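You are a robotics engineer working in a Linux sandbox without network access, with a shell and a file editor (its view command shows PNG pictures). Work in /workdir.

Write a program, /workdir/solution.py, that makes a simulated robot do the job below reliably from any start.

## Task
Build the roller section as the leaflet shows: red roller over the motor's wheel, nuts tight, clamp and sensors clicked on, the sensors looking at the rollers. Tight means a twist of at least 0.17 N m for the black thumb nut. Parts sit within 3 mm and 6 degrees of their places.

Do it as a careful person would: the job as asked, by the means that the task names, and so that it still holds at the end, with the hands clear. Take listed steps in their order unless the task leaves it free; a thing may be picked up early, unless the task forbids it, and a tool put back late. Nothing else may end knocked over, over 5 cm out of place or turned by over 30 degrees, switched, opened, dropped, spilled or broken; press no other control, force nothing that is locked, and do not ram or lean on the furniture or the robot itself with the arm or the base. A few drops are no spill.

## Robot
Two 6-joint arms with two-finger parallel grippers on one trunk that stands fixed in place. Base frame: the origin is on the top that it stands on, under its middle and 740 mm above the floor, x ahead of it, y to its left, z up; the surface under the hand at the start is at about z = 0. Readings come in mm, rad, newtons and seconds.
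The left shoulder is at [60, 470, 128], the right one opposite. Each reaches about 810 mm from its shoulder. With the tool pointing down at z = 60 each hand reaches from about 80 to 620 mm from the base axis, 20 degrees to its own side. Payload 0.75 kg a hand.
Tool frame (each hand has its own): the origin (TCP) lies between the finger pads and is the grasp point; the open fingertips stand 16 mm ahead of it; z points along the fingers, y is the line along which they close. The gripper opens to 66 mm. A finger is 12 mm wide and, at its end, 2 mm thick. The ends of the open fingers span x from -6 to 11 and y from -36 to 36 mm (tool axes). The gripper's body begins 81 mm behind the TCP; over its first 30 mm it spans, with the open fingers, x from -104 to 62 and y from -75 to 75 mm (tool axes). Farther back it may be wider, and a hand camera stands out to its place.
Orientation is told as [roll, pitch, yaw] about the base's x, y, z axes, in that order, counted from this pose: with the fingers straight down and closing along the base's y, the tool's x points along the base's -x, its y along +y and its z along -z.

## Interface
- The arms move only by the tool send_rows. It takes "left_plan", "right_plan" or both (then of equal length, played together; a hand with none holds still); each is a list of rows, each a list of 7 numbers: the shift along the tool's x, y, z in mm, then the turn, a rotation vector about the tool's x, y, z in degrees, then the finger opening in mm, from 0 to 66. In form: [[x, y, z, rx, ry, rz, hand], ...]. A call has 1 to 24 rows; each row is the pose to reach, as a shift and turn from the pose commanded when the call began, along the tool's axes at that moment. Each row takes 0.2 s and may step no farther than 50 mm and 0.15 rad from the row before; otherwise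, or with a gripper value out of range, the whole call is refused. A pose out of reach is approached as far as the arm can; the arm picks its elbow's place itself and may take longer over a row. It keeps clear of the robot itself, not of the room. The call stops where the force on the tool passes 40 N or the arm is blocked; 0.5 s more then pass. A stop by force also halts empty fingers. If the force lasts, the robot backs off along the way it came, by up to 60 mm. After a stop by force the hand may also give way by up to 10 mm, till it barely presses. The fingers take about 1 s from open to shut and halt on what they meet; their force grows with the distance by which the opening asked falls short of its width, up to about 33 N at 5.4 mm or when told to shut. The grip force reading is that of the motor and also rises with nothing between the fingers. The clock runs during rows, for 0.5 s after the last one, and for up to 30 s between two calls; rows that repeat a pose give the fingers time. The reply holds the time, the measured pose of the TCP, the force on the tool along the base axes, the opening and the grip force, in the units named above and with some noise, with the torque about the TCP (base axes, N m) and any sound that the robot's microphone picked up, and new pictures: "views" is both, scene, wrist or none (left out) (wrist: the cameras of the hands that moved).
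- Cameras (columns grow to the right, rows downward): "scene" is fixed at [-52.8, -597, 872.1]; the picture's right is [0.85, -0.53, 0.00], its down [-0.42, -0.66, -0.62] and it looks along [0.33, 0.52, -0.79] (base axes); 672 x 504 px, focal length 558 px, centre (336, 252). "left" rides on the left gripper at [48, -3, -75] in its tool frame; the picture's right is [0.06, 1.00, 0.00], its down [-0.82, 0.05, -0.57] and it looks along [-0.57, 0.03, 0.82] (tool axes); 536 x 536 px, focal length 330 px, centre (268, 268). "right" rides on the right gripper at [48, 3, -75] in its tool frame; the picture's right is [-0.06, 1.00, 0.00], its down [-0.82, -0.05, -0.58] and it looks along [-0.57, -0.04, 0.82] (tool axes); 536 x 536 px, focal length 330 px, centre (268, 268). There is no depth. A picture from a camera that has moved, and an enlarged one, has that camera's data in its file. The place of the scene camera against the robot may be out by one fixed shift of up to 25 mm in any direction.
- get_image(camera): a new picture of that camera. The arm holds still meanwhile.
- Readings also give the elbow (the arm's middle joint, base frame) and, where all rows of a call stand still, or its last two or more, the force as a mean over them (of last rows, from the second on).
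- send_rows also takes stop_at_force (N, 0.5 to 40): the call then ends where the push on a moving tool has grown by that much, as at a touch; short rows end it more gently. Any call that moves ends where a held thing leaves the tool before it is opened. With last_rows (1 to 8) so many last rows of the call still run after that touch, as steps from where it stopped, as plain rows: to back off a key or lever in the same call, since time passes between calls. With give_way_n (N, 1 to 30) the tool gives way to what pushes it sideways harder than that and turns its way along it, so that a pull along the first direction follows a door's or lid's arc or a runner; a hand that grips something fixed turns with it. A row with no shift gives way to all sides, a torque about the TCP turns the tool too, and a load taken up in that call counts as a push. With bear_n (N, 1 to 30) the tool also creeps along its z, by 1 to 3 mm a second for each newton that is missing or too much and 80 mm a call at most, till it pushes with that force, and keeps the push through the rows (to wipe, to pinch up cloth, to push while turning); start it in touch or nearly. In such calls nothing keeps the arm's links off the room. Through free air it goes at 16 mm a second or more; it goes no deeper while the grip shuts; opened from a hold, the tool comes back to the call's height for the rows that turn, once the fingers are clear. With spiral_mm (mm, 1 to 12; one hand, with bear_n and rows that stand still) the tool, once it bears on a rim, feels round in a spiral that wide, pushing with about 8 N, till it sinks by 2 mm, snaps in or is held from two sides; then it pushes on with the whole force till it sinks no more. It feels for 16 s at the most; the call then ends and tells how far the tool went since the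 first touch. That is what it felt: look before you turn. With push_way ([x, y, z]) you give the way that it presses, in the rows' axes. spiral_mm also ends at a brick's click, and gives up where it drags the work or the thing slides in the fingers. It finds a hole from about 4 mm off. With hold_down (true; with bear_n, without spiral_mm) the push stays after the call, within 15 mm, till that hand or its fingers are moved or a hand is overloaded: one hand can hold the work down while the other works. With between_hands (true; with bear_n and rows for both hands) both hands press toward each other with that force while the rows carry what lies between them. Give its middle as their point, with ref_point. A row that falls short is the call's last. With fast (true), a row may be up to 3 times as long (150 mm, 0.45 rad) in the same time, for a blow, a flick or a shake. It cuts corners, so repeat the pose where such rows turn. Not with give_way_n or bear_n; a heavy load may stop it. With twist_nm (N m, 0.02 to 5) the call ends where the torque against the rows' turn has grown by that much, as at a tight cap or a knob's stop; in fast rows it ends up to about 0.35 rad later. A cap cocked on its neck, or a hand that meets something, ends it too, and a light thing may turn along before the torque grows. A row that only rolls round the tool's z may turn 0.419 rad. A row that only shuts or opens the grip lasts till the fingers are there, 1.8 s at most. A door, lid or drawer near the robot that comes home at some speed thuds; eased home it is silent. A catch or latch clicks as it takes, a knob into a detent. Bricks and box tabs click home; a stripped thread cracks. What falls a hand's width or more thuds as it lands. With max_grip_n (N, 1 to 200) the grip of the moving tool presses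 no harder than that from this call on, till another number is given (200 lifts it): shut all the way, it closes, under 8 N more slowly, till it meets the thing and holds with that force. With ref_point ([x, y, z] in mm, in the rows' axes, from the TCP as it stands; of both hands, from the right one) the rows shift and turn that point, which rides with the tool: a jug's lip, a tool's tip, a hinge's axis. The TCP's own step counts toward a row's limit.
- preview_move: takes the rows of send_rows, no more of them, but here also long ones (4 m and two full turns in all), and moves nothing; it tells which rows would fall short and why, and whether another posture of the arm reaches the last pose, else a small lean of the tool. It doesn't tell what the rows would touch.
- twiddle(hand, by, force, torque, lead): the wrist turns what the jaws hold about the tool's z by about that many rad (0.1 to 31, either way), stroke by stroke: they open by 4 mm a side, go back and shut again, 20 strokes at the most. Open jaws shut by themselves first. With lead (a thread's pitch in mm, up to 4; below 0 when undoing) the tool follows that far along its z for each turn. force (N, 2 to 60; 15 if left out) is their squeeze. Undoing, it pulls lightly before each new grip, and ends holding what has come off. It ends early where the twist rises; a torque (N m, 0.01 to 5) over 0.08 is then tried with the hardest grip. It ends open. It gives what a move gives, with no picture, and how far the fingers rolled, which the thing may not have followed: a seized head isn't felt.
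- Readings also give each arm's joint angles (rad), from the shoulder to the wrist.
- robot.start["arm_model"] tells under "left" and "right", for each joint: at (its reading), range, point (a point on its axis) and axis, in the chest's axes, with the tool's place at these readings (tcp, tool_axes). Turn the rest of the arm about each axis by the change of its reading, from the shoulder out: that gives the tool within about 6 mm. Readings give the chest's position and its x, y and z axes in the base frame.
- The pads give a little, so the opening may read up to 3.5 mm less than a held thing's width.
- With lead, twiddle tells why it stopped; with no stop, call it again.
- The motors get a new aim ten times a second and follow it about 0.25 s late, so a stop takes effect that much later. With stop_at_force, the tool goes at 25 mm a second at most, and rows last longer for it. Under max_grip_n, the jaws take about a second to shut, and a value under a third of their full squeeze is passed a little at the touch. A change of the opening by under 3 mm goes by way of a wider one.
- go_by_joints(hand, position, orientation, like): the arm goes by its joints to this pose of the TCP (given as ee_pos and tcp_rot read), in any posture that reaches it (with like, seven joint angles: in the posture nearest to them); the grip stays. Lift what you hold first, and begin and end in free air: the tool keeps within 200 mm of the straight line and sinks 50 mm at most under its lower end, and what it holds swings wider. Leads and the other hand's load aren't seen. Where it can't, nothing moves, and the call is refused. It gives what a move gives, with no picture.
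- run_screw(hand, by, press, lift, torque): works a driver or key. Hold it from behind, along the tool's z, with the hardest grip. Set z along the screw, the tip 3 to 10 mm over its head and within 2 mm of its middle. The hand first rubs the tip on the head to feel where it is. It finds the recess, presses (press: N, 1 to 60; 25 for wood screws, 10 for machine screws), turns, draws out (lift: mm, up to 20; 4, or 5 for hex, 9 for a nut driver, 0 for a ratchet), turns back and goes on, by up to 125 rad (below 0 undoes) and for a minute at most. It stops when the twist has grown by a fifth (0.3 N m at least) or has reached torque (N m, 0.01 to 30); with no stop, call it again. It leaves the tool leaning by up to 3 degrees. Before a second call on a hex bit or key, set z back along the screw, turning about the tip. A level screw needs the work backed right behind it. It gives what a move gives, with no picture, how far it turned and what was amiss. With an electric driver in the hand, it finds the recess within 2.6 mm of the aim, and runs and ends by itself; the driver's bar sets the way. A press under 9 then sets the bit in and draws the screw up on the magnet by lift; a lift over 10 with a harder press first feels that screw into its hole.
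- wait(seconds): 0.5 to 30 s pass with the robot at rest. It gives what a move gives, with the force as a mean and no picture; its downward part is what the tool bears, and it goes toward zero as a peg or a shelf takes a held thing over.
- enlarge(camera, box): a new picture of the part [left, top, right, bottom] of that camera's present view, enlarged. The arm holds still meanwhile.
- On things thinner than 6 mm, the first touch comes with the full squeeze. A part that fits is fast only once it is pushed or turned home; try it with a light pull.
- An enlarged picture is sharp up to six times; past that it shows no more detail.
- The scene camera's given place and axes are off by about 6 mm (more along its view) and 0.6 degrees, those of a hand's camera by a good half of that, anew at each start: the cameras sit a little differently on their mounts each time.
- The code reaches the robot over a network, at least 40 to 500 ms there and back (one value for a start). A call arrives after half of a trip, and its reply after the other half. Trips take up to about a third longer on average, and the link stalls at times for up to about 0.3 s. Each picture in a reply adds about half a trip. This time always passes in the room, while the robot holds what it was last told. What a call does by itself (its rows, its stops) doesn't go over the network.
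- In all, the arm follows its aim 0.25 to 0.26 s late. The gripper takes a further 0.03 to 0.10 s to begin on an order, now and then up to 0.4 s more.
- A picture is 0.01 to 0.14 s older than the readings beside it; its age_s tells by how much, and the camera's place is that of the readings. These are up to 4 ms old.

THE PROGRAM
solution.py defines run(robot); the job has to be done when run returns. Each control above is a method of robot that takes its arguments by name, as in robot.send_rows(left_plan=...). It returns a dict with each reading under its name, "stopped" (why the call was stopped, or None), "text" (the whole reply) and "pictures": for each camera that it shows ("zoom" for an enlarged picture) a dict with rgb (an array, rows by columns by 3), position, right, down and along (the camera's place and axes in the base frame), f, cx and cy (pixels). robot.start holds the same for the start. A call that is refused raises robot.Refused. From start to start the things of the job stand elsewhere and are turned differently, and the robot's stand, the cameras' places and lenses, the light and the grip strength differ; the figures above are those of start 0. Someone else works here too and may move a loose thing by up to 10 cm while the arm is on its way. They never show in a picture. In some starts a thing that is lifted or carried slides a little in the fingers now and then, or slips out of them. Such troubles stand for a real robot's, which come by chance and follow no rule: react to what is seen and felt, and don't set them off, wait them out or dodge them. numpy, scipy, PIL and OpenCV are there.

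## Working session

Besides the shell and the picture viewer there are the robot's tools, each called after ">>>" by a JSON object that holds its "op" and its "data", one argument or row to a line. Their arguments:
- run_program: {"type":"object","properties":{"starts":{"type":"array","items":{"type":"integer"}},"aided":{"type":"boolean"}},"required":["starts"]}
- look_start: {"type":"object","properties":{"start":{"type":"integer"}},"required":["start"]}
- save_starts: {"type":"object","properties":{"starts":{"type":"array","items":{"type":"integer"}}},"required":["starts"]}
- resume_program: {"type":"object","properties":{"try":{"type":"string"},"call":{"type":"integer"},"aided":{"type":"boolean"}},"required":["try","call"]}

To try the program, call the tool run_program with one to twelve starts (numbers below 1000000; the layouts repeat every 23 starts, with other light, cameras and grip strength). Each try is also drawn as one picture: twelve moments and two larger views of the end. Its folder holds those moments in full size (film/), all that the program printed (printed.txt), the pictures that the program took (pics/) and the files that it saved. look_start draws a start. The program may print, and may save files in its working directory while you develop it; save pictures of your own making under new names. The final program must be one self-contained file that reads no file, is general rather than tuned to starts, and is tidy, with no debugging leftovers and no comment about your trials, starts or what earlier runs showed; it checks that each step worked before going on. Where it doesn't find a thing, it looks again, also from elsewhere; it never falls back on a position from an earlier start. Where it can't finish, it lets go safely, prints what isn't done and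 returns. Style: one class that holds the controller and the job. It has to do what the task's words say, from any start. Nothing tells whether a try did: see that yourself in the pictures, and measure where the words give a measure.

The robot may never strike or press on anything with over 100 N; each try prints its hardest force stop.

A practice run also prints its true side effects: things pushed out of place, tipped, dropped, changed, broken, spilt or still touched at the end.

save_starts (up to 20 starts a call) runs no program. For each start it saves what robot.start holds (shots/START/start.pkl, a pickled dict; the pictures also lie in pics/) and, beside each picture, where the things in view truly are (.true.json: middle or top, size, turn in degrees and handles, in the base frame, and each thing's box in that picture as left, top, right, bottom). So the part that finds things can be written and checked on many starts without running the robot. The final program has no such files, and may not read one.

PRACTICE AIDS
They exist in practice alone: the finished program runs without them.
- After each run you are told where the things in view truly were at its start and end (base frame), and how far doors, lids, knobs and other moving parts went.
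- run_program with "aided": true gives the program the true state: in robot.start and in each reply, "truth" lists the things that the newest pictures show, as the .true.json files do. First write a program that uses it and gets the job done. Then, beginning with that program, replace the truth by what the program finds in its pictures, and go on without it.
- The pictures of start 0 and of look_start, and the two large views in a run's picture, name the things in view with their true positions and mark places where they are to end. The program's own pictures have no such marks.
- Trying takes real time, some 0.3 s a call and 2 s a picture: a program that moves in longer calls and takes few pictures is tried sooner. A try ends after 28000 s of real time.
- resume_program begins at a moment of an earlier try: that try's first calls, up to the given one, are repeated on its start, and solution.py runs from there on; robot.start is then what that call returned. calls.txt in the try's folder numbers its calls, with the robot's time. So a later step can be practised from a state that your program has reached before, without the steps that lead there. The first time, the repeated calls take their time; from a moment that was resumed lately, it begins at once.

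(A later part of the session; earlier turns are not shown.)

```bash
cd /workdir; ls -R runs/004_start0; head -c 5000 runs/004_start0/printed.txt; cat runs/004_start0/calls.txt
```

```text
runs/004_start0:
calls.txt
film
film.png
pics
printed.txt
solution.py

runs/004_start0/film:
00_0s.png
01_0s.png
02_6s.png
03_6s.png
04_6s.png
05_6s.png
06_6s.png
07_11s.png
08_11s.png
09_11s.png
10_14s.png
11_14s.png

runs/004_start0/pics:
000_left.json
000_left.png
000_right.json
000_right.png
000_scene.json
000_scene.png
004_scene.json
004_scene.png
005_zoom.json
005_zoom.png
006_zoom.json
006_zoom.png
007_zoom.json
007_zoom.png
008_zoom.json
008_zoom.png
009_zoom.json
009_zoom.png
010_zoom.json
010_zoom.png
011_zoom.json
011_zoom.png
012_zoom.json
012_zoom.png
015_right.json
015_right.png
016_zoom.json
016_zoom.png
017_zoom.json
017_zoom.png
018_zoom.json
018_zoom.png
019_zoom.json
019_zoom.png
020_zoom.json
020_zoom.png
021_zoom.json
021_zoom.png
022_zoom.json
022_zoom.png
023_zoom.json
023_zoom.png
024_zoom.json
024_zoom.png
025_zoom.json
025_zoom.png
026_zoom.json
026_zoom.png
027_zoom.json
027_zoom.png
/workdir/runs/004_start0 ['.link', 'solution.py', 'printed.txt', 'pics'] 3.13.15 (main, Aug  5 2026, 12:25:43) [GCC 15.3.0]
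['shots', 'solution.py', 'dev', 'pics', 'start0', 'runs']
['Refused', '_answer', '_n', 'start']
dict_keys(['stopped', 'text', 't', 'left_ee_pos', 'left_tcp_rot', 'left_ft_force', 'left_wrist_torque', 'left_width', 'left_finger_force', 'left_joint angles', 'left_elbow', 'right_ee_pos', 'right_tcp_rot', 'right_ft_force', 'right_wrist_torque', 'right_width', 'right_finger_force', 'right_joint angles', 'right_elbow', 'chest position', 'chest axes', 'truth', 'pictures', 'arm_model'])
[{'name': 'gear motor', 'centre': [176.0, -264.0, 20.0], 'size': [84.0, 34.0, 40.0], 'yaw': -73.0, 'tilt': 0, 'foot_top_z': [0.0, 40.0]}, {'name': 'pink side frame', 'centre': [488.0, 209.0, 35.0], 'size': [348.0, 24.0, 69.0], 'yaw': -88.0, 'tilt': 0, 'foot_top_z': [0.0, 69.0]}, {'name': 'green side frame', 'centre': [471.0, -161.0, 35.0], 'size': [348.0, 24.0, 69.0], 'yaw': -92.0, 'tilt': 0, 'foot_top_z': [0.0, 69.0]}, {'name': 'red drive roller', 'centre': [329.0, 386.0, 15.0], 'size': [22.0, 80.0, 22.0], 'yaw': -105.0, 'tilt': 0, 'foot_top_z': [4.0, 26.0]}, {'name': 'steel roller', 'centre': [246.0, 461.0, 15.0], 'size': [22.0, 80.0, 22.0], 'yaw': -105.0, 'tilt': 0, 'foot_top_z': [4.0, 26.0]}, {'name': 'steel roller', 'centre': [233.0, 413.0, 15.0], 'size': [22.0, 80.0, 22.0], 'yaw': -105.0, 'tilt': 0, 'foot_top_z': [4.0, 26.0]}, {'name': 'steel roller', 'centre': [219.0, 365.0, 15.0], 'size': [22.0, 80.0, 22.0], 'yaw': -105.0, 'tilt': 0, 'foot_top_z': [4.0, 26.0]}, {'name': 'steel roller', 'centre': [342.0, 434.0, 15.0], 'size': [22.0, 80.0, 22.0], 'yaw': -105.0, 'tilt': 0, 'foot_top_z': [4.0, 26.0]}, {'name': 'steel roller', 'centre': [316.0, 338.0, 15.0], 'size': [22.0, 80.0, 22.0], 'yaw': -105.0, 'tilt': 0, 'foot_top_z': [4.0, 26.0]}, {'name': 'guide rail', 'centre': [276.0, 269.0, 6.0], 'size':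 [210.0, 12.0, 12.0], 'yaw': -8.0, 'tilt': 0, 'foot_top_z': [0.0, 12.0]}, {'name': 'end stop', 'centre': [497.0, 509.0, 9.0], 'size': [14.0, 86.0, 18.0], 'yaw': -93.0, 'tilt': 0, 'foot_top_z': [0.0, 18.0]}, {'name': 'guide rail', 'centre': [320.0, -181.0, 6.0], 'size': [210.0, 12.0, 12.0], 'yaw': -7.0, 'tilt': 0, 'foot_top_z': [0.0, 12.0]}, {'name': 'end stop', 'centre': [503.0, -376.0, 9.0], 'size': [14.0, 86.0, 18.0], 'yaw': -95.0, 'tilt': 0, 'foot_top_z': [0.0, 18.0]}, {'name': 'motor clamp', 'centre': [208.0, -378.0, 18.0], 'size': [16.0, 44.0, 36.0], 'yaw': -110.0, 'tilt': 0, 'foot_top_z': [0.0, 36.0]}, {'name': 'black thumb nut', 'centre': [417.0, -237.0, 8.0], 'size': [25.0, 25.0, 15.0], 'yaw': 81.0, 'tilt': 0, 'foot_top_z': [0.0, 15.0]}, {'name': 'black thumb nut', 'centre': [401.0, -285.0, 8.0], 'size': [25.0, 25.0, 15.0], 'yaw': 60.0, 'tilt': 0, 'foot_top_z': [0.0, 15.0]}]
t: 2.7
left_ee_pos: [341.9, 85.3, 213.5]
left_tcp_rot: [0.014, 0.009, -0.005]
left_ft_force: [-1.3, 3.6, -2.2]
left_wrist_torque: [-0.16, -0.22, 0.02]
left_width: 65.9
left_finger_force: 0.2
left_joint angles: [0.939, 0.447, 0.0, 0.991, 0.0, 1.723, 0.932]
left_elbow: [167.6, 321.9, 373.3]
right_ee_pos: [151.2, -561.1, 299.5]
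right_tcp_rot: [0.0, 0.003, 0.0]
right_ft_force: [3.8, -2.3, 3.8]
right_wrist_torque: [-0.24, -0.22, -0.04]
right_width: 66.0
right_finger_force: 0.1
right_joint angles: [-0.778, -0.714, 0.0, 1.925, -0.005, 1.932, -0.782]
right_elbow: [-48.4, -364.5, 395.8]
chest position: [0.0, 0.2, 127.9]
chest axes: [[1.0, 0.0, 0.0], [0.0, 1.0, 0.0], [0.0, 0.0, 1.0]]
{'stopped': None, 't': 2.7, 'left_ee_pos': [341.9, 85.3, 213.5], 'left_tcp_rot': [0.014, 0.009, -0.005], 'left_ft_force': [-1.3, 3.6, -2.2], 'left_wrist_torque': [-0.16, -0.22, 0.02], 'left_width': 65.9, 'left_finger_force': 0.2, 'left_joint angles': [0.939, 0.447, 0.0, 0.991, 0.0, 1.723, 0.932], 'left_elbow': [167.6, 321.9, 373.3], 'right_ee_pos': [151.2, -561.1, 299.5], 'right_tcp_rot': [0.0, 0.003, 0.0], 'right_ft_force': [3.8, -2.3, 3.8], 'right_wrist_torque': [-0.24, -0.22, -0.04], 'right_width': 66.0, 'right_finger_force': 0.1, 'right_joint angles': [-0.778, -0.714, 0.0, 1.925, -0.005, 1.932, -0.782], 'right_elbow': [-48.4, -364.5, 395.8], 'chest position': [0.0, 0.2, 127.9], 'chest axes': [[1.0, 0.0, 0.0], [0.0, 1.0, 0.0], [0.0, 0.0, 1.0]]}
t: 5.5
left_ee_pos: [151.7, 560.9, 299.8]
left_tcp_rot: [-0.004, 0.002, -0.002]
left_ft_force: [2.9, 2.6, 3.2]
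left_wrist_torque: [0.16, -0.29, -0.01]
left_width: 65.9
left_finger_force: 0.0
left_joint angles: [-0.78, -0.712, 0.0, 1.925, 0.002, 1.934, -0.784]
left_elbow: [-48.3, 364.0, 394.5]
right_ee_pos: [151.0, -560.9, 299.1]
right_tcp_rot: [0.0, 0.005, 0.0]
right_ft_force: [3.3, -1.5, 3.8]
right_wrist_torque: [-0.26, -0.18, -0.01]
right_width: 66.0
right_finger_force: 0.0
right_joint angles: [-0.778, -0.714, 0.0, 1.927, -0.005, 1.934, -0.782]
right_elbow: [-48.4, -364.5, 395.8]
chest position: [0.0, 0.2, 127.9]
chest axes: [[1.0, 0.0, 0.0], [0.0, 1.0, 0.0], [0.0, 0.0, 1.0]]
{'stopped': None, 't': 5.5, 'left_ee_pos': [11 2.7 s go_by_joints
2 5.5 s go_by_joints
3 5.7 s get_image
4 5.9 s enlarge
5 6.2 s enlarge
6 6.4 s enlarge
7 6.7 s enlarge
8 6.9 s enlarge
9 7.2 s enlarge
10 7.4 s enlarge
11 7.7 s enlarge
12 11.1 s go_by_joints
13 11.3 s get_image
14 11.5 s enlarge
15 11.8 s enlarge
16 12.0 s enlarge
17 12.3 s enlarge
18 12.5 s enlarge
19 12.8 s enlarge
20 13.0 s enlarge
21 13.3 s enlarge
22 13.5 s enlarge
23 13.8 s enlarge
24 14.0 s enlarge
25 14.3 s enlarge
```

View /workdir/runs/004_start0/film.png

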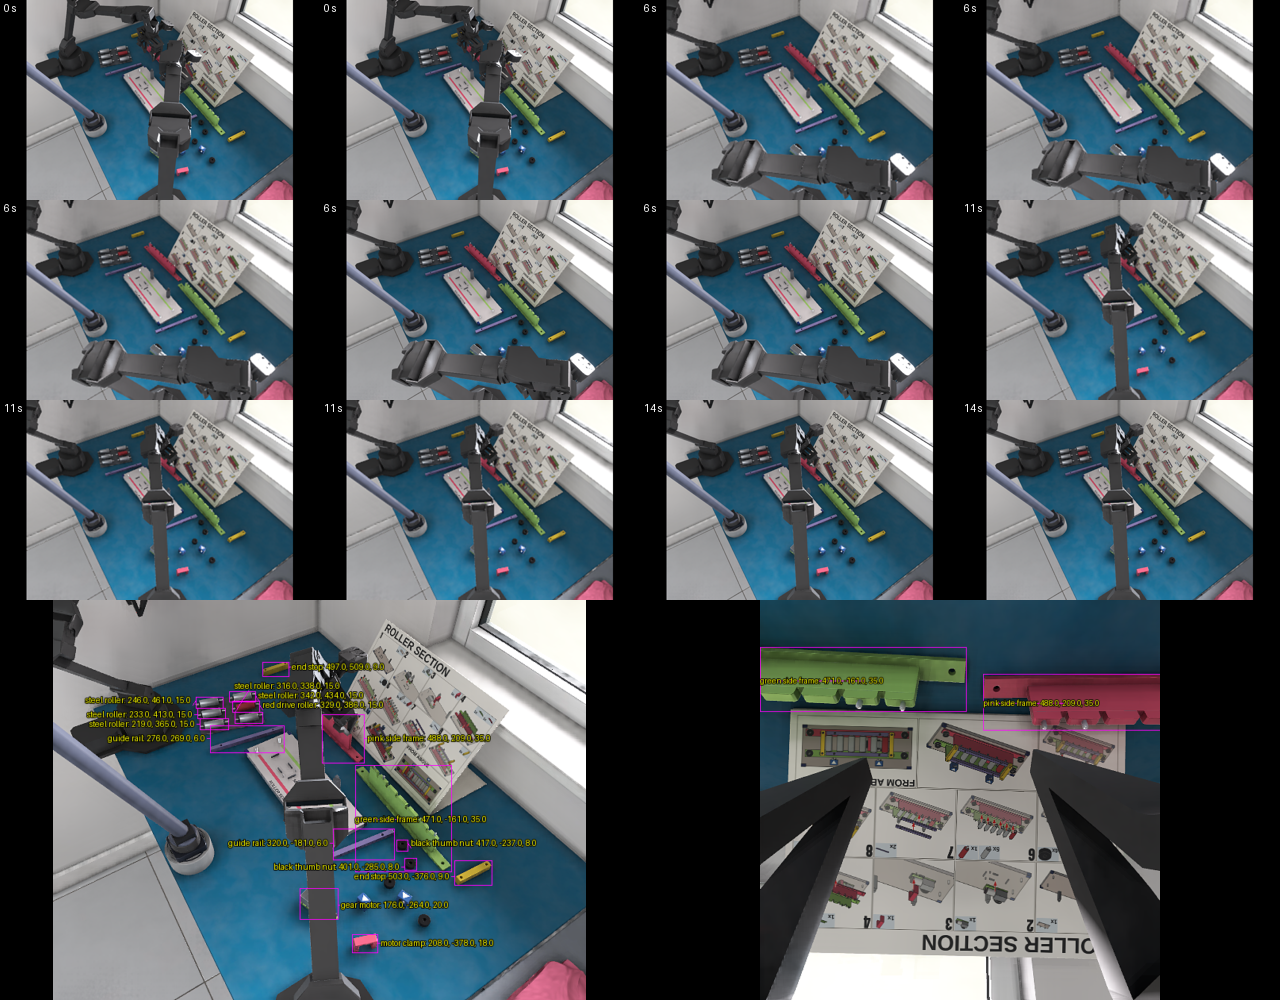

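```bash
cd /workdir; cat > dev/mont.py <<'EOF'
import sys
from PIL import Image, ImageDraw
# usage: mont.py out cols size[r] files...
out,cols,size=sys.argv[1],int(sys.argv[2]),sys.argv[3]
rot=size.endswith('r'); size=int(size.rstrip('r'))
fs=sys.argv[4:]
ims=[]
for f in fs:
    im=Image.open(f).convert('RGB')
    if rot: im=im.rotate(180)
    im=im.resize((size,int(size*im.height/im.width)),Image.LANCZOS)
    ImageDraw.Draw(im).text((3,3),f.split('/')[-1],fill=(255,255,0))
    ims.append(im)
h=max(i.height for i in ims)
M=Image.new('RGB',(cols*size,h*((len(ims)+cols-1)//cols)))
for k,im in enumerate(ims): M.paste(im,((k%cols)*size,(k//cols)*h))
M.save(out)
EOF
p=runs/004_start0/pics; python3 dev/mont.py /tmp/a.png 2 672 $p/005_zoom.png $p/010_zoom.png $p/011_zoom.png $p/012_zoom.png
python3 - <<'EOF'
from PIL import Image
p='/workdir/runs/004_start0/pics/'
M=Image.new('RGB',(1340,1740))
k=16
for x in (0,1,2):
    for y in (0,1,2,3):
        M.paste(Image.open(p+'%03d_zoom.png'%k),(x*400,y*400)); k+=1
M.rotate(180).crop((0,150,1340,1740)).save('/tmp/b.png')
EOF
```

```text
(no output)
```

View /tmp/a.png

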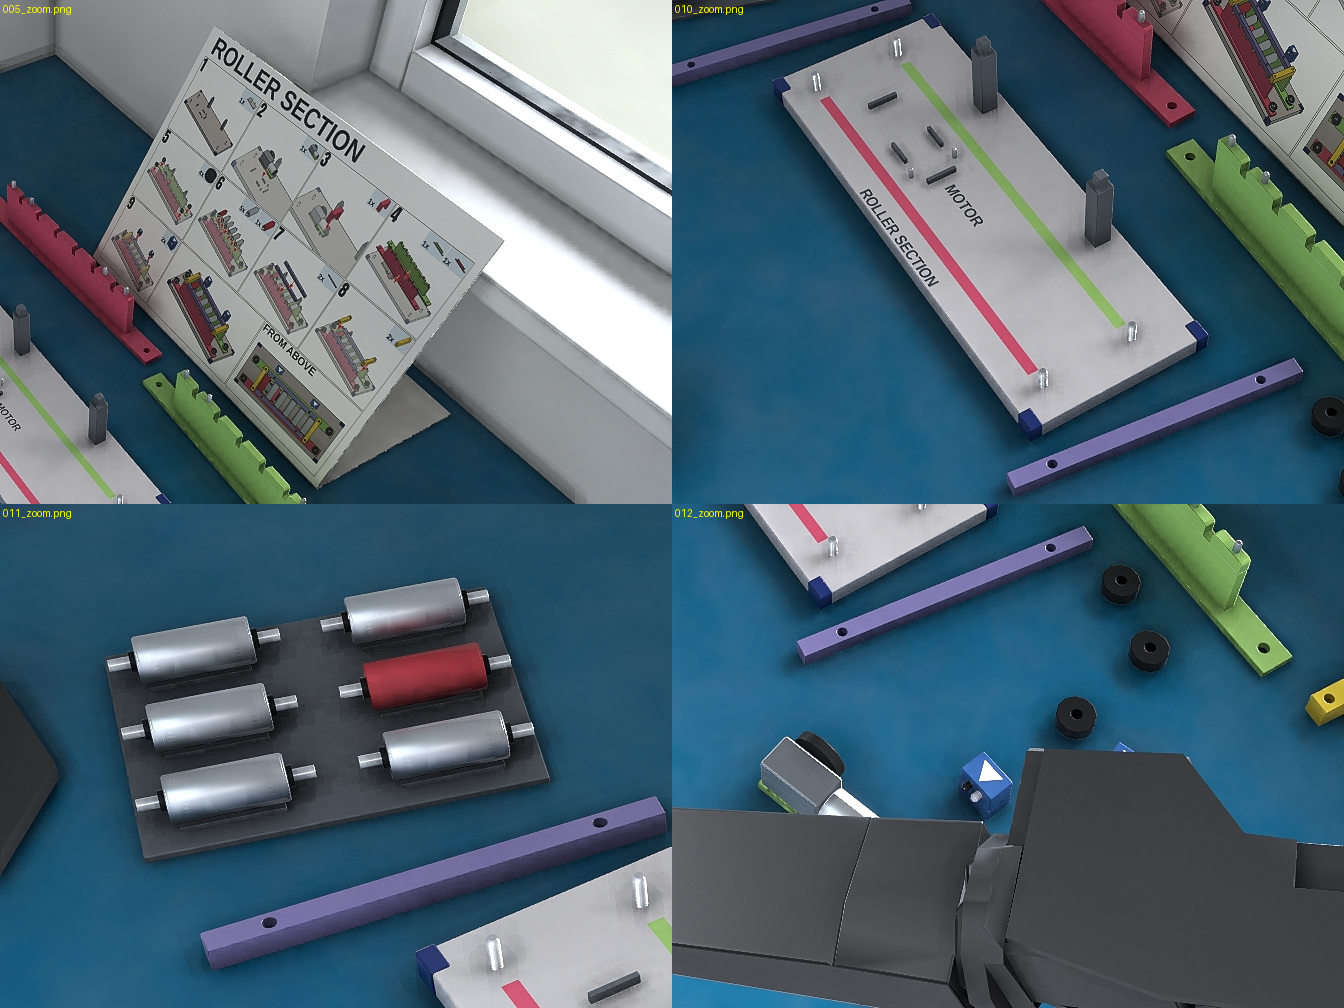

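View /tmp/b.png

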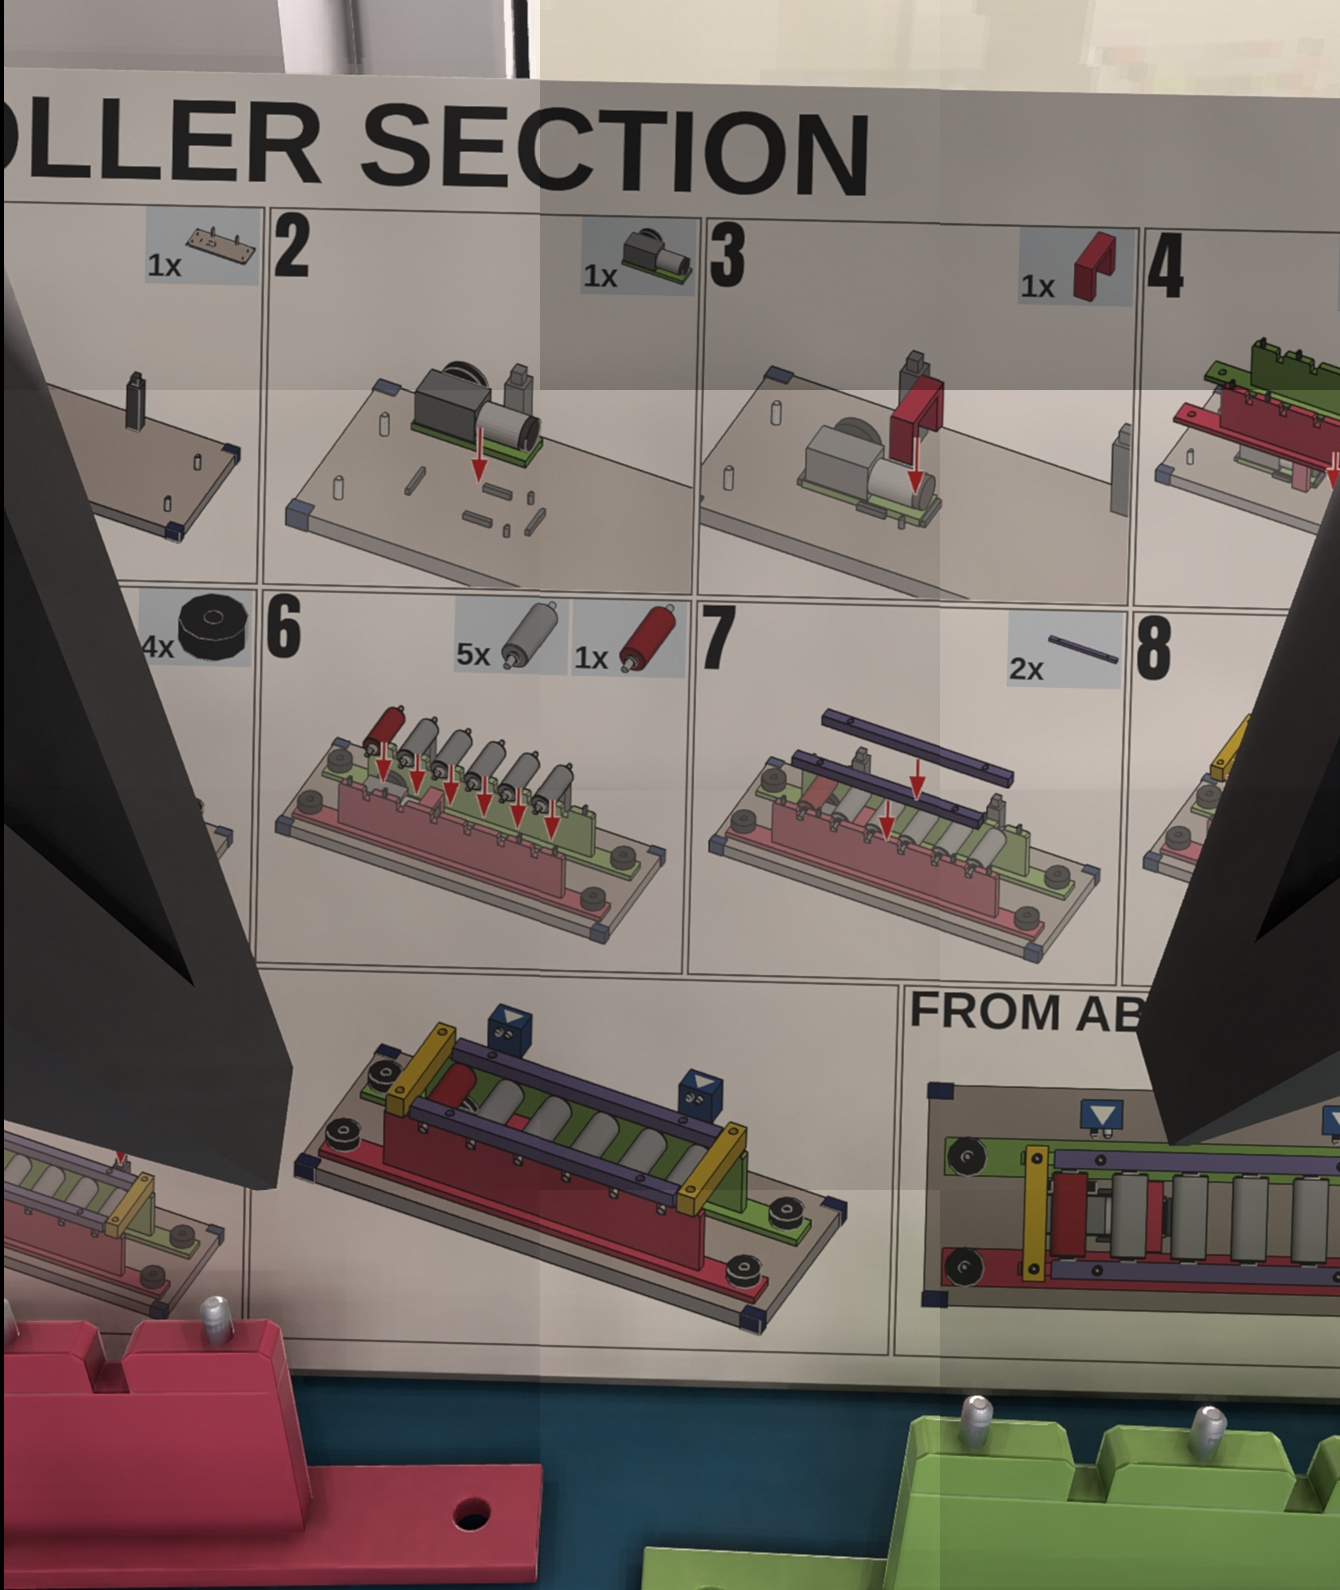

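```bash
cd /workdir; python3 dev/mont.py /tmp/a.png 4 400 $(for s in 2 3 4 5 6 7 8 9 10 11 12 13 14 15 16 17; do echo shots/$s/pics/000_scene.png; done); python3 dev/mont.py /tmp/b.png 6 266r $(for s in 2 3 4 5 6 7 8 9 10 11 12 13; do echo shots/$s/pics/000_left.png shots/$s/pics/000_right.png; done); for s in 1 2 3 4 5 6; do cat shots/$s/pics/000_scene.json; echo; cat shots/$s/pics/000_left.json; echo; done
```

```text
{"position": [-80.6, -827.5, 1117.2], "right": [0.9034, -0.4289, 0.0], "down": [-0.3205, -0.6751, -0.6645], "along": [0.285, 0.6003, -0.7473], "f": 692.4, "cx": 336.0, "cy": 252.0, "age_s": 0.101}
{"position": [322.5, 188.5, 289.4], "right": [-0.0556, 0.9984, 0.0122], "down": [0.8238, 0.039, 0.5655], "along": [0.5642, 0.0415, -0.8246], "f": 330.4, "cx": 268.0, "cy": 268.0, "age_s": 0.033}
{"position": [-86.5, -140.4, 1096.9], "right": [0.4356, -0.9001, 0.0], "down": [-0.856, -0.4142, -0.3092], "along": [0.2783, 0.1347, -0.951], "f": 484.3, "cx": 336.0, "cy": 252.0, "age_s": 0.086}
{"position": [269.7, 151.7, 316.5], "right": [-0.054, 0.9984, 0.0141], "down": [0.8222, 0.0366, 0.5681], "along": [0.5667, 0.0423, -0.8229], "f": 330.4, "cx": 268.0, "cy": 268.0, "age_s": 0.072}
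{"position": [-273.5, -588.3, 734.5], "right": [0.6766, -0.7364, 0.0], "down": [-0.4638, -0.4262, -0.7767], "along": [0.5719, 0.5255, -0.6299], "f": 649.7, "cx": 336.0, "cy": 252.0, "age_s": 0.074}
{"position": [293.6, 89.3, 288.3], "right": [-0.0563, 0.9982, 0.0163], "down": [0.823, 0.0372, 0.5667], "along": [0.5651, 0.0453, -0.8238], "f": 330.4, "cx": 268.0, "cy": 268.0, "age_s": 0.093}
{"position": [-924.6, -2320.5, 1129.5], "right": [0.8848, -0.466, 0.0], "down": [-0.1662, -0.3156, -0.9342], "along": [0.4354, 0.8266, -0.3567], "f": 692.4, "cx": 336.0, "cy": 252.0, "age_s": 0.081}
{"position": [280.6, 128.8, 322.6], "right": [-0.0531, 0.9985, 0.0137], "down": [0.8216, 0.0359, 0.569], "along": [0.5676, 0.0414, -0.8222], "f": 330.4, "cx": 268.0, "cy": 268.0, "age_s": 0.021}
{"position": [-342.6, -505.0, 790.6], "right": [0.6341, -0.7732, 0.0], "down": [-0.5137, -0.4213, -0.7474], "along": [0.5779, 0.4739, -0.6644], "f": 519.7, "cx": 336.0, "cy": 252.0, "age_s": 0.066}
{"position": [295.6, 82.0, 321.1], "right": [-0.054, 0.9984, 0.0143], "down": [0.8216, 0.0363, 0.569], "along": [0.5676, 0.0426, -0.8223], "f": 330.4, "cx": 268.0, "cy": 268.0, "age_s": 0.052}
{"position": [-313.1, -602.4, 658.7], "right": [0.6956, -0.7184, 0.0], "down": [-0.3949, -0.3824, -0.8354], "along": [0.6001, 0.5811, -0.5497], "f": 528.4, "cx": 336.0, "cy": 252.0, "age_s": 0.106}
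{"position": [287.9, 106.3, 331.0], "right": [-0.0551, 0.9984, 0.011], "down": [0.822, 0.0391, 0.5681], "along": [0.5668, 0.0403, -0.8229], "f": 330.4, "cx": 268.0, "cy": 268.0, "age_s": 0.088}
```

View /tmp/a.png

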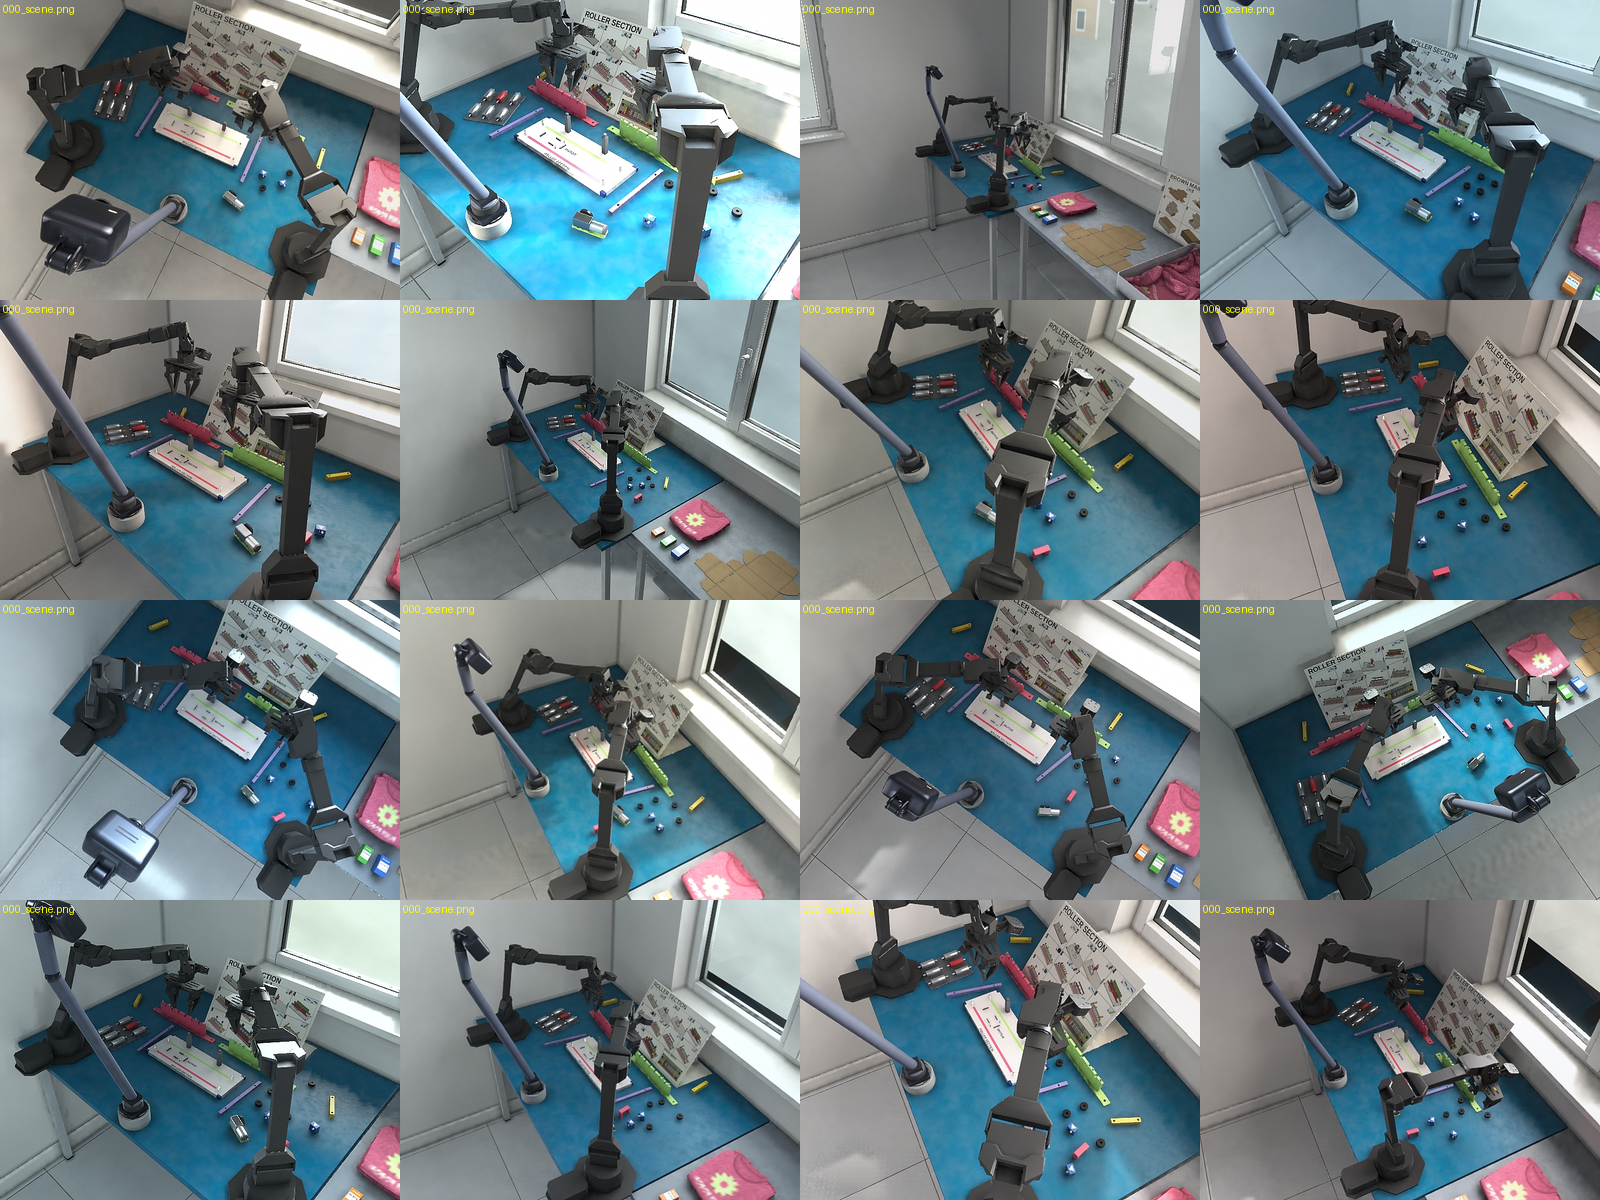

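View /tmp/b.png

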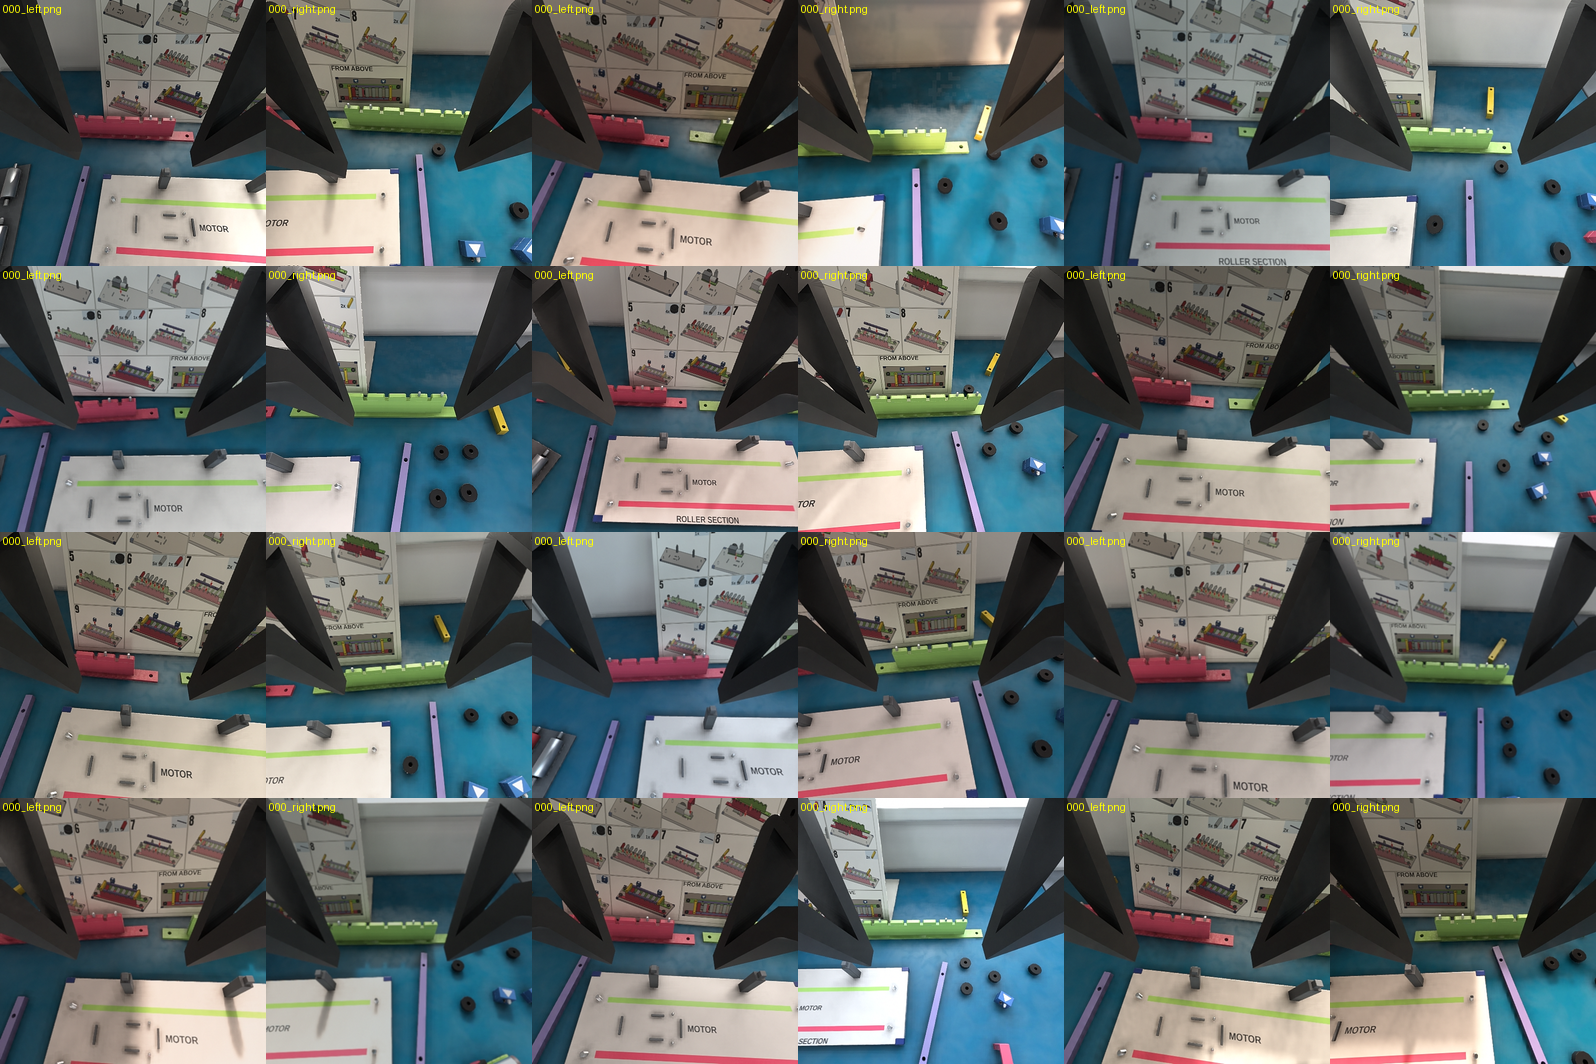

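```bash
cd /workdir; cat > dev/ex.py <<'EOF'
import numpy as np, pickle, os, time, sys
from scipy.spatial.transform import Rotation as Rot
R0=np.diag([-1.,1,-1])
def Rof(o): return Rot.from_euler('xyz',o).as_matrix()@R0
def pose(r,h):
    return np.array(r[h+'_ee_pos'],float), Rof(r[h+'_tcp_rot'])
class Ex:
    def __init__(s,robot):
        s.robot=robot; s.r=robot.start; s.log=[]; s.n=0
    def upd(s,r):
        if 'left_ee_pos' in r: s.r=r
        return r
    def gj(s,h,p,o):
        try:
            return s.upd(s.robot.go_by_joints(hand=h,position=[float(x) for x in p],orientation=[float(x) for x in o]))
        except s.robot.Refused as e:
            print('refused',h,p,o,e)
    def move(s,h,p,R,w=66,step=40,**kw):
        p0,Rc=pose(s.r,h)
        d=Rc.T@(np.array(p)-p0); rv=Rot.from_matrix(Rc.T@R).as_rotvec()
        n=int(max(1,np.ceil(np.linalg.norm(d)/step),np.ceil(np.linalg.norm(rv)/0.14)))
        if n>24:
            s.move(h,p0+(np.array(p)-p0)/2,Rc@Rot.from_rotvec(rv/2).as_matrix(),w,step,**kw)
            return s.move(h,p,R,w,step,**kw)
        rows=[list(d*k/n)+list(np.degrees(rv)*k/n)+[w] for k in range(1,n+1)]
        r=s.upd(s.robot.send_rows(**{h+'_plan':rows},**kw))
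        if r['stopped']: print('stopped',r['stopped'])
        return r
    def rows(s,h,rows,**kw):
        return s.upd(s.robot.send_rows(**{h+'_plan':[[float(x) for x in r] for r in rows]},**kw))
    def snap(s,h,tag,box=None):
        if box is None: p=s.robot.get_image(camera=h)['pictures'][h]
        else: p=s.robot.enlarge(camera=h,box=[float(b) for b in box])['pictures']['zoom']
        s.log.append(dict(tag=tag,hand=h,pic=p,read={k:v for k,v in s.r.items() if k not in('pictures','text')}))
        return p
    def save(s,name='log.pkl'): pickle.dump(s.log,open(name,'wb'))
def proj(p,X):
    d=np.array(X,float)-p['position']
    return np.array([p['cx']+p['f']*(d@p['right'])/(d@p['along']),p['cy']+p['f']*(d@p['down'])/(d@p['along'])])
EOF
cat > solution.py <<'EOF'
import sys; sys.path.insert(0,'/workdir/dev')
from ex import *
def run(robot):
    E=Ex(robot)
    def tiles(h,tag):
        E.snap(h,tag)
        for x in (0,268):
            for y in (0,268): E.snap(h,tag+'_t',[x,y,x+268,y+268])
    def view(h,tag,X,dist,pitch,yaw,size,zoom=True):
        # camera looks at X through pixel row ~130 (clear of the fingers)
        R=Rof([0,0,0]); R=Rot.from_euler('z',yaw,degrees=True).as_matrix()@Rof([0,np.radians(pitch),0])
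        ray=np.array([-np.sin(np.radians(10)),0,np.cos(np.radians(10))])
        tcp=np.array(X)-R@(np.array([48,0,-75])+dist*ray)
        E.move(h,tcp,R); E.move(h,tcp,R)
        p=E.snap(h,tag)
        print(tag,np.round(tcp),E.r[h+'_ee_pos'],E.r[h+'_tcp_rot'])
        if zoom:
            c=proj(p,X); a=size/2/dist*330
            c=np.clip(c,a,536-a)
            E.snap(h,tag+'_z',[c[0]-a,c[1]-a,c[0]+a,c[1]+a])
    E.move('left',[300,380,220],Rof([0,0,0]))
    E.move('right',[300,20,200],Rof([0,0.35,0])); tiles('right','plate0')
    E.move('right',[280,-60,170],Rof([0,0.1,0])); tiles('right','plate1')
    E.move('right',[280,-100,170],Rof([0,0.1,1.57])); tiles('right','plate2')
    E.move('right',[300,-300,230],Rof([0,0.35,0])); tiles('right','rightside')
    for yaw,pitch in ((0,10),(0,-30),(80,-30),(170,-25),(-70,-30)):
        view('right','motor',[176,-264,15],190,pitch,yaw,130)
    E.move('right',[250,-350,200],Rof([0,0,0]))
    for yaw,pitch in ((0,10),(-20,-35),(70,-35),(120,-30)):
        view('right','clamp',[208,-378,15],180,pitch,yaw,90)
    E.move('right',[300,-300,200],Rof([0,0,0]))
    E.save()
EOF
```

```text
(no output)
```

>>> {"op": "run_program", "data": {
  "starts": [0]
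}}

```text
start 0: the program ran to its end; ended at 54 s after 63 calls; force stops 0; side effects: none; picture: runs/005_start0/film.png
truly, at the start (base frame, mm): gear motor middle [176.0, -264.0, 20.0], turned -73.0 degrees; pink side frame middle [488.0, 209.0, 35.0], turned -88.0 degrees; green side frame middle [471.0, -161.0, 35.0], turned -92.0 degrees; red drive roller middle [329.0, 386.0, 15.0], turned -105.0 degrees; steel roller middle [246.0, 461.0, 15.0], turned -105.0 degrees; steel roller middle [233.0, 413.0, 15.0], turned -105.0 degrees; steel roller middle [219.0, 365.0, 15.0], turned -105.0 degrees; steel roller middle [342.0, 434.0, 15.0], turned -105.0 degrees; steel roller middle [316.0, 338.0, 15.0], turned -105.0 degrees; guide rail middle [276.0, 269.0, 6.0], turned -8.0 degrees; end stop middle [497.0, 509.0, 9.0], turned -93.0 degrees; guide rail middle [320.0, -181.0, 6.0], turned -7.0 degrees; end stop middle [503.0, -376.0, 9.0], turned -95.0 degrees; motor clamp middle [208.0, -378.0, 18.0], turned -110.0 degrees; black thumb nut middle [417.0, -237.0, 8.0], turned 81.0 degrees; black thumb nut middle [401.0, -285.0, 8.0], turned 60.0 degrees
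truly, at the end (base frame, mm): gear motor middle [176.0, -264.0, 20.0], turned -73.0 degrees; pink side frame middle [488.0, 209.0, 35.0], turned -88.0 degrees; green side frame middle [471.0, -161.0, 35.0], turned -92.0 degrees; red drive roller middle [329.0, 386.0, 15.0], turned -105.0 degrees; steel roller middle [246.0, 461.0, 15.0], turned -105.0 degrees; steel roller middle [233.0, 413.0, 15.0], turned -105.0 degrees; steel roller middle [219.0, 365.0, 15.0], turned -105.0 degrees; steel roller middle [342.0, 434.0, 15.0], turned -105.0 degrees; steel roller middle [316.0, 338.0, 15.0], turned -105.0 degrees; guide rail middle [276.0, 269.0, 6.0], turned -8.0 degrees; end stop middle [497.0, 509.0, 9.0], turned -93.0 degrees; guide rail middle [320.0, -181.0, 6.0], turned -7.0 degrees; end stop middle [503.0, -376.0, 9.0], turned -95.0 degrees; motor clamp middle [208.0, -378.0, 18.0], turned -110.0 degrees; black thumb nut middle [417.0, -237.0, 8.0], turned 81.0 degrees; black thumb nut middle [401.0, -285.0, 8.0], turned 60.0 degrees
motor [ 210. -264.  123.] [208.8, -264.6, 124.3] [0.001, 0.175, -0.007]
motor [ 133. -264.  120.] [133.4, -264.6, 119.1] [-0.005, -0.53, 0.005]
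motor [ 169. -306.  120.] [168.3, -305.9, 119.2] [0.009, -0.522, 1.389]
motor [ 209. -270.  123.] [209.4, -270.0, 123.9] [0.0, -0.435, 2.979]
motor [ 161. -224.  120.] [181.9, -243.0, 120.5] [0.042, -0.487, -2.164]
clamp [ 242. -378.  113.] [180.0, -241.8, 120.8] [0.042, -0.489, -2.152]
clamp [ 166. -363.  108.] [177.8, -241.3, 120.5] [0.061, -0.487, -2.13]
clamp [ 193. -420.  108.] [192.5, -419.3, 108.4] [0.014, -0.614, 1.206]
clamp [ 226. -410.  112.] [227.2, -409.5, 111.8] [0.002, -0.524, 2.091]
```

```bash
cd /workdir; cat runs/005_start0/printed.txt; cat > dev/dump.py <<'EOF'
import pickle,sys,os
from PIL import Image
d=sys.argv[1]
L=pickle.load(open(d+'/log.pkl','rb'))
os.makedirs(d+'/im',exist_ok=True)
for i,e in enumerate(L):
    Image.fromarray(e['pic']['rgb']).save(f"{d}/im/{i:03d}_{e['tag']}.png")
EOF
python3 dev/dump.py runs/005_start0; ls runs/005_start0/im; cd runs/005_start0/im;  python3 /workdir/dev/mont.py /tmp/a.png 4 400r *plate?.png *side.png; python3 /workdir/dev/mont.py /tmp/b.png 3 536r *_z.png
```

```text
motor [ 210. -264.  123.] [208.8, -264.6, 124.3] [0.001, 0.175, -0.007]
motor [ 133. -264.  120.] [133.4, -264.6, 119.1] [-0.005, -0.53, 0.005]
motor [ 169. -306.  120.] [168.3, -305.9, 119.2] [0.009, -0.522, 1.389]
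motor [ 209. -270.  123.] [209.4, -270.0, 123.9] [0.0, -0.435, 2.979]
motor [ 161. -224.  120.] [181.9, -243.0, 120.5] [0.042, -0.487, -2.164]
clamp [ 242. -378.  113.] [180.0, -241.8, 120.8] [0.042, -0.489, -2.152]
clamp [ 166. -363.  108.] [177.8, -241.3, 120.5] [0.061, -0.487, -2.13]
clamp [ 193. -420.  108.] [192.5, -419.3, 108.4] [0.014, -0.614, 1.206]
clamp [ 226. -410.  112.] [227.2, -409.5, 111.8] [0.002, -0.524, 2.091]
000_plate0.png
001_plate0_t.png
002_plate0_t.png
003_plate0_t.png
004_plate0_t.png
005_plate1.png
006_plate1_t.png
007_plate1_t.png
008_plate1_t.png
009_plate1_t.png
010_plate2.png
011_plate2_t.png
012_plate2_t.png
013_plate2_t.png
014_plate2_t.png
015_rightside.png
016_rightside_t.png
017_rightside_t.png
018_rightside_t.png
019_rightside_t.png
020_motor.png
021_motor_z.png
022_motor.png
023_motor_z.png
024_motor.png
025_motor_z.png
026_motor.png
027_motor_z.png
028_motor.png
029_motor_z.png
030_clamp.png
031_clamp_z.png
032_clamp.png
033_clamp_z.png
034_clamp.png
035_clamp_z.png
036_clamp.png
037_clamp_z.png
```

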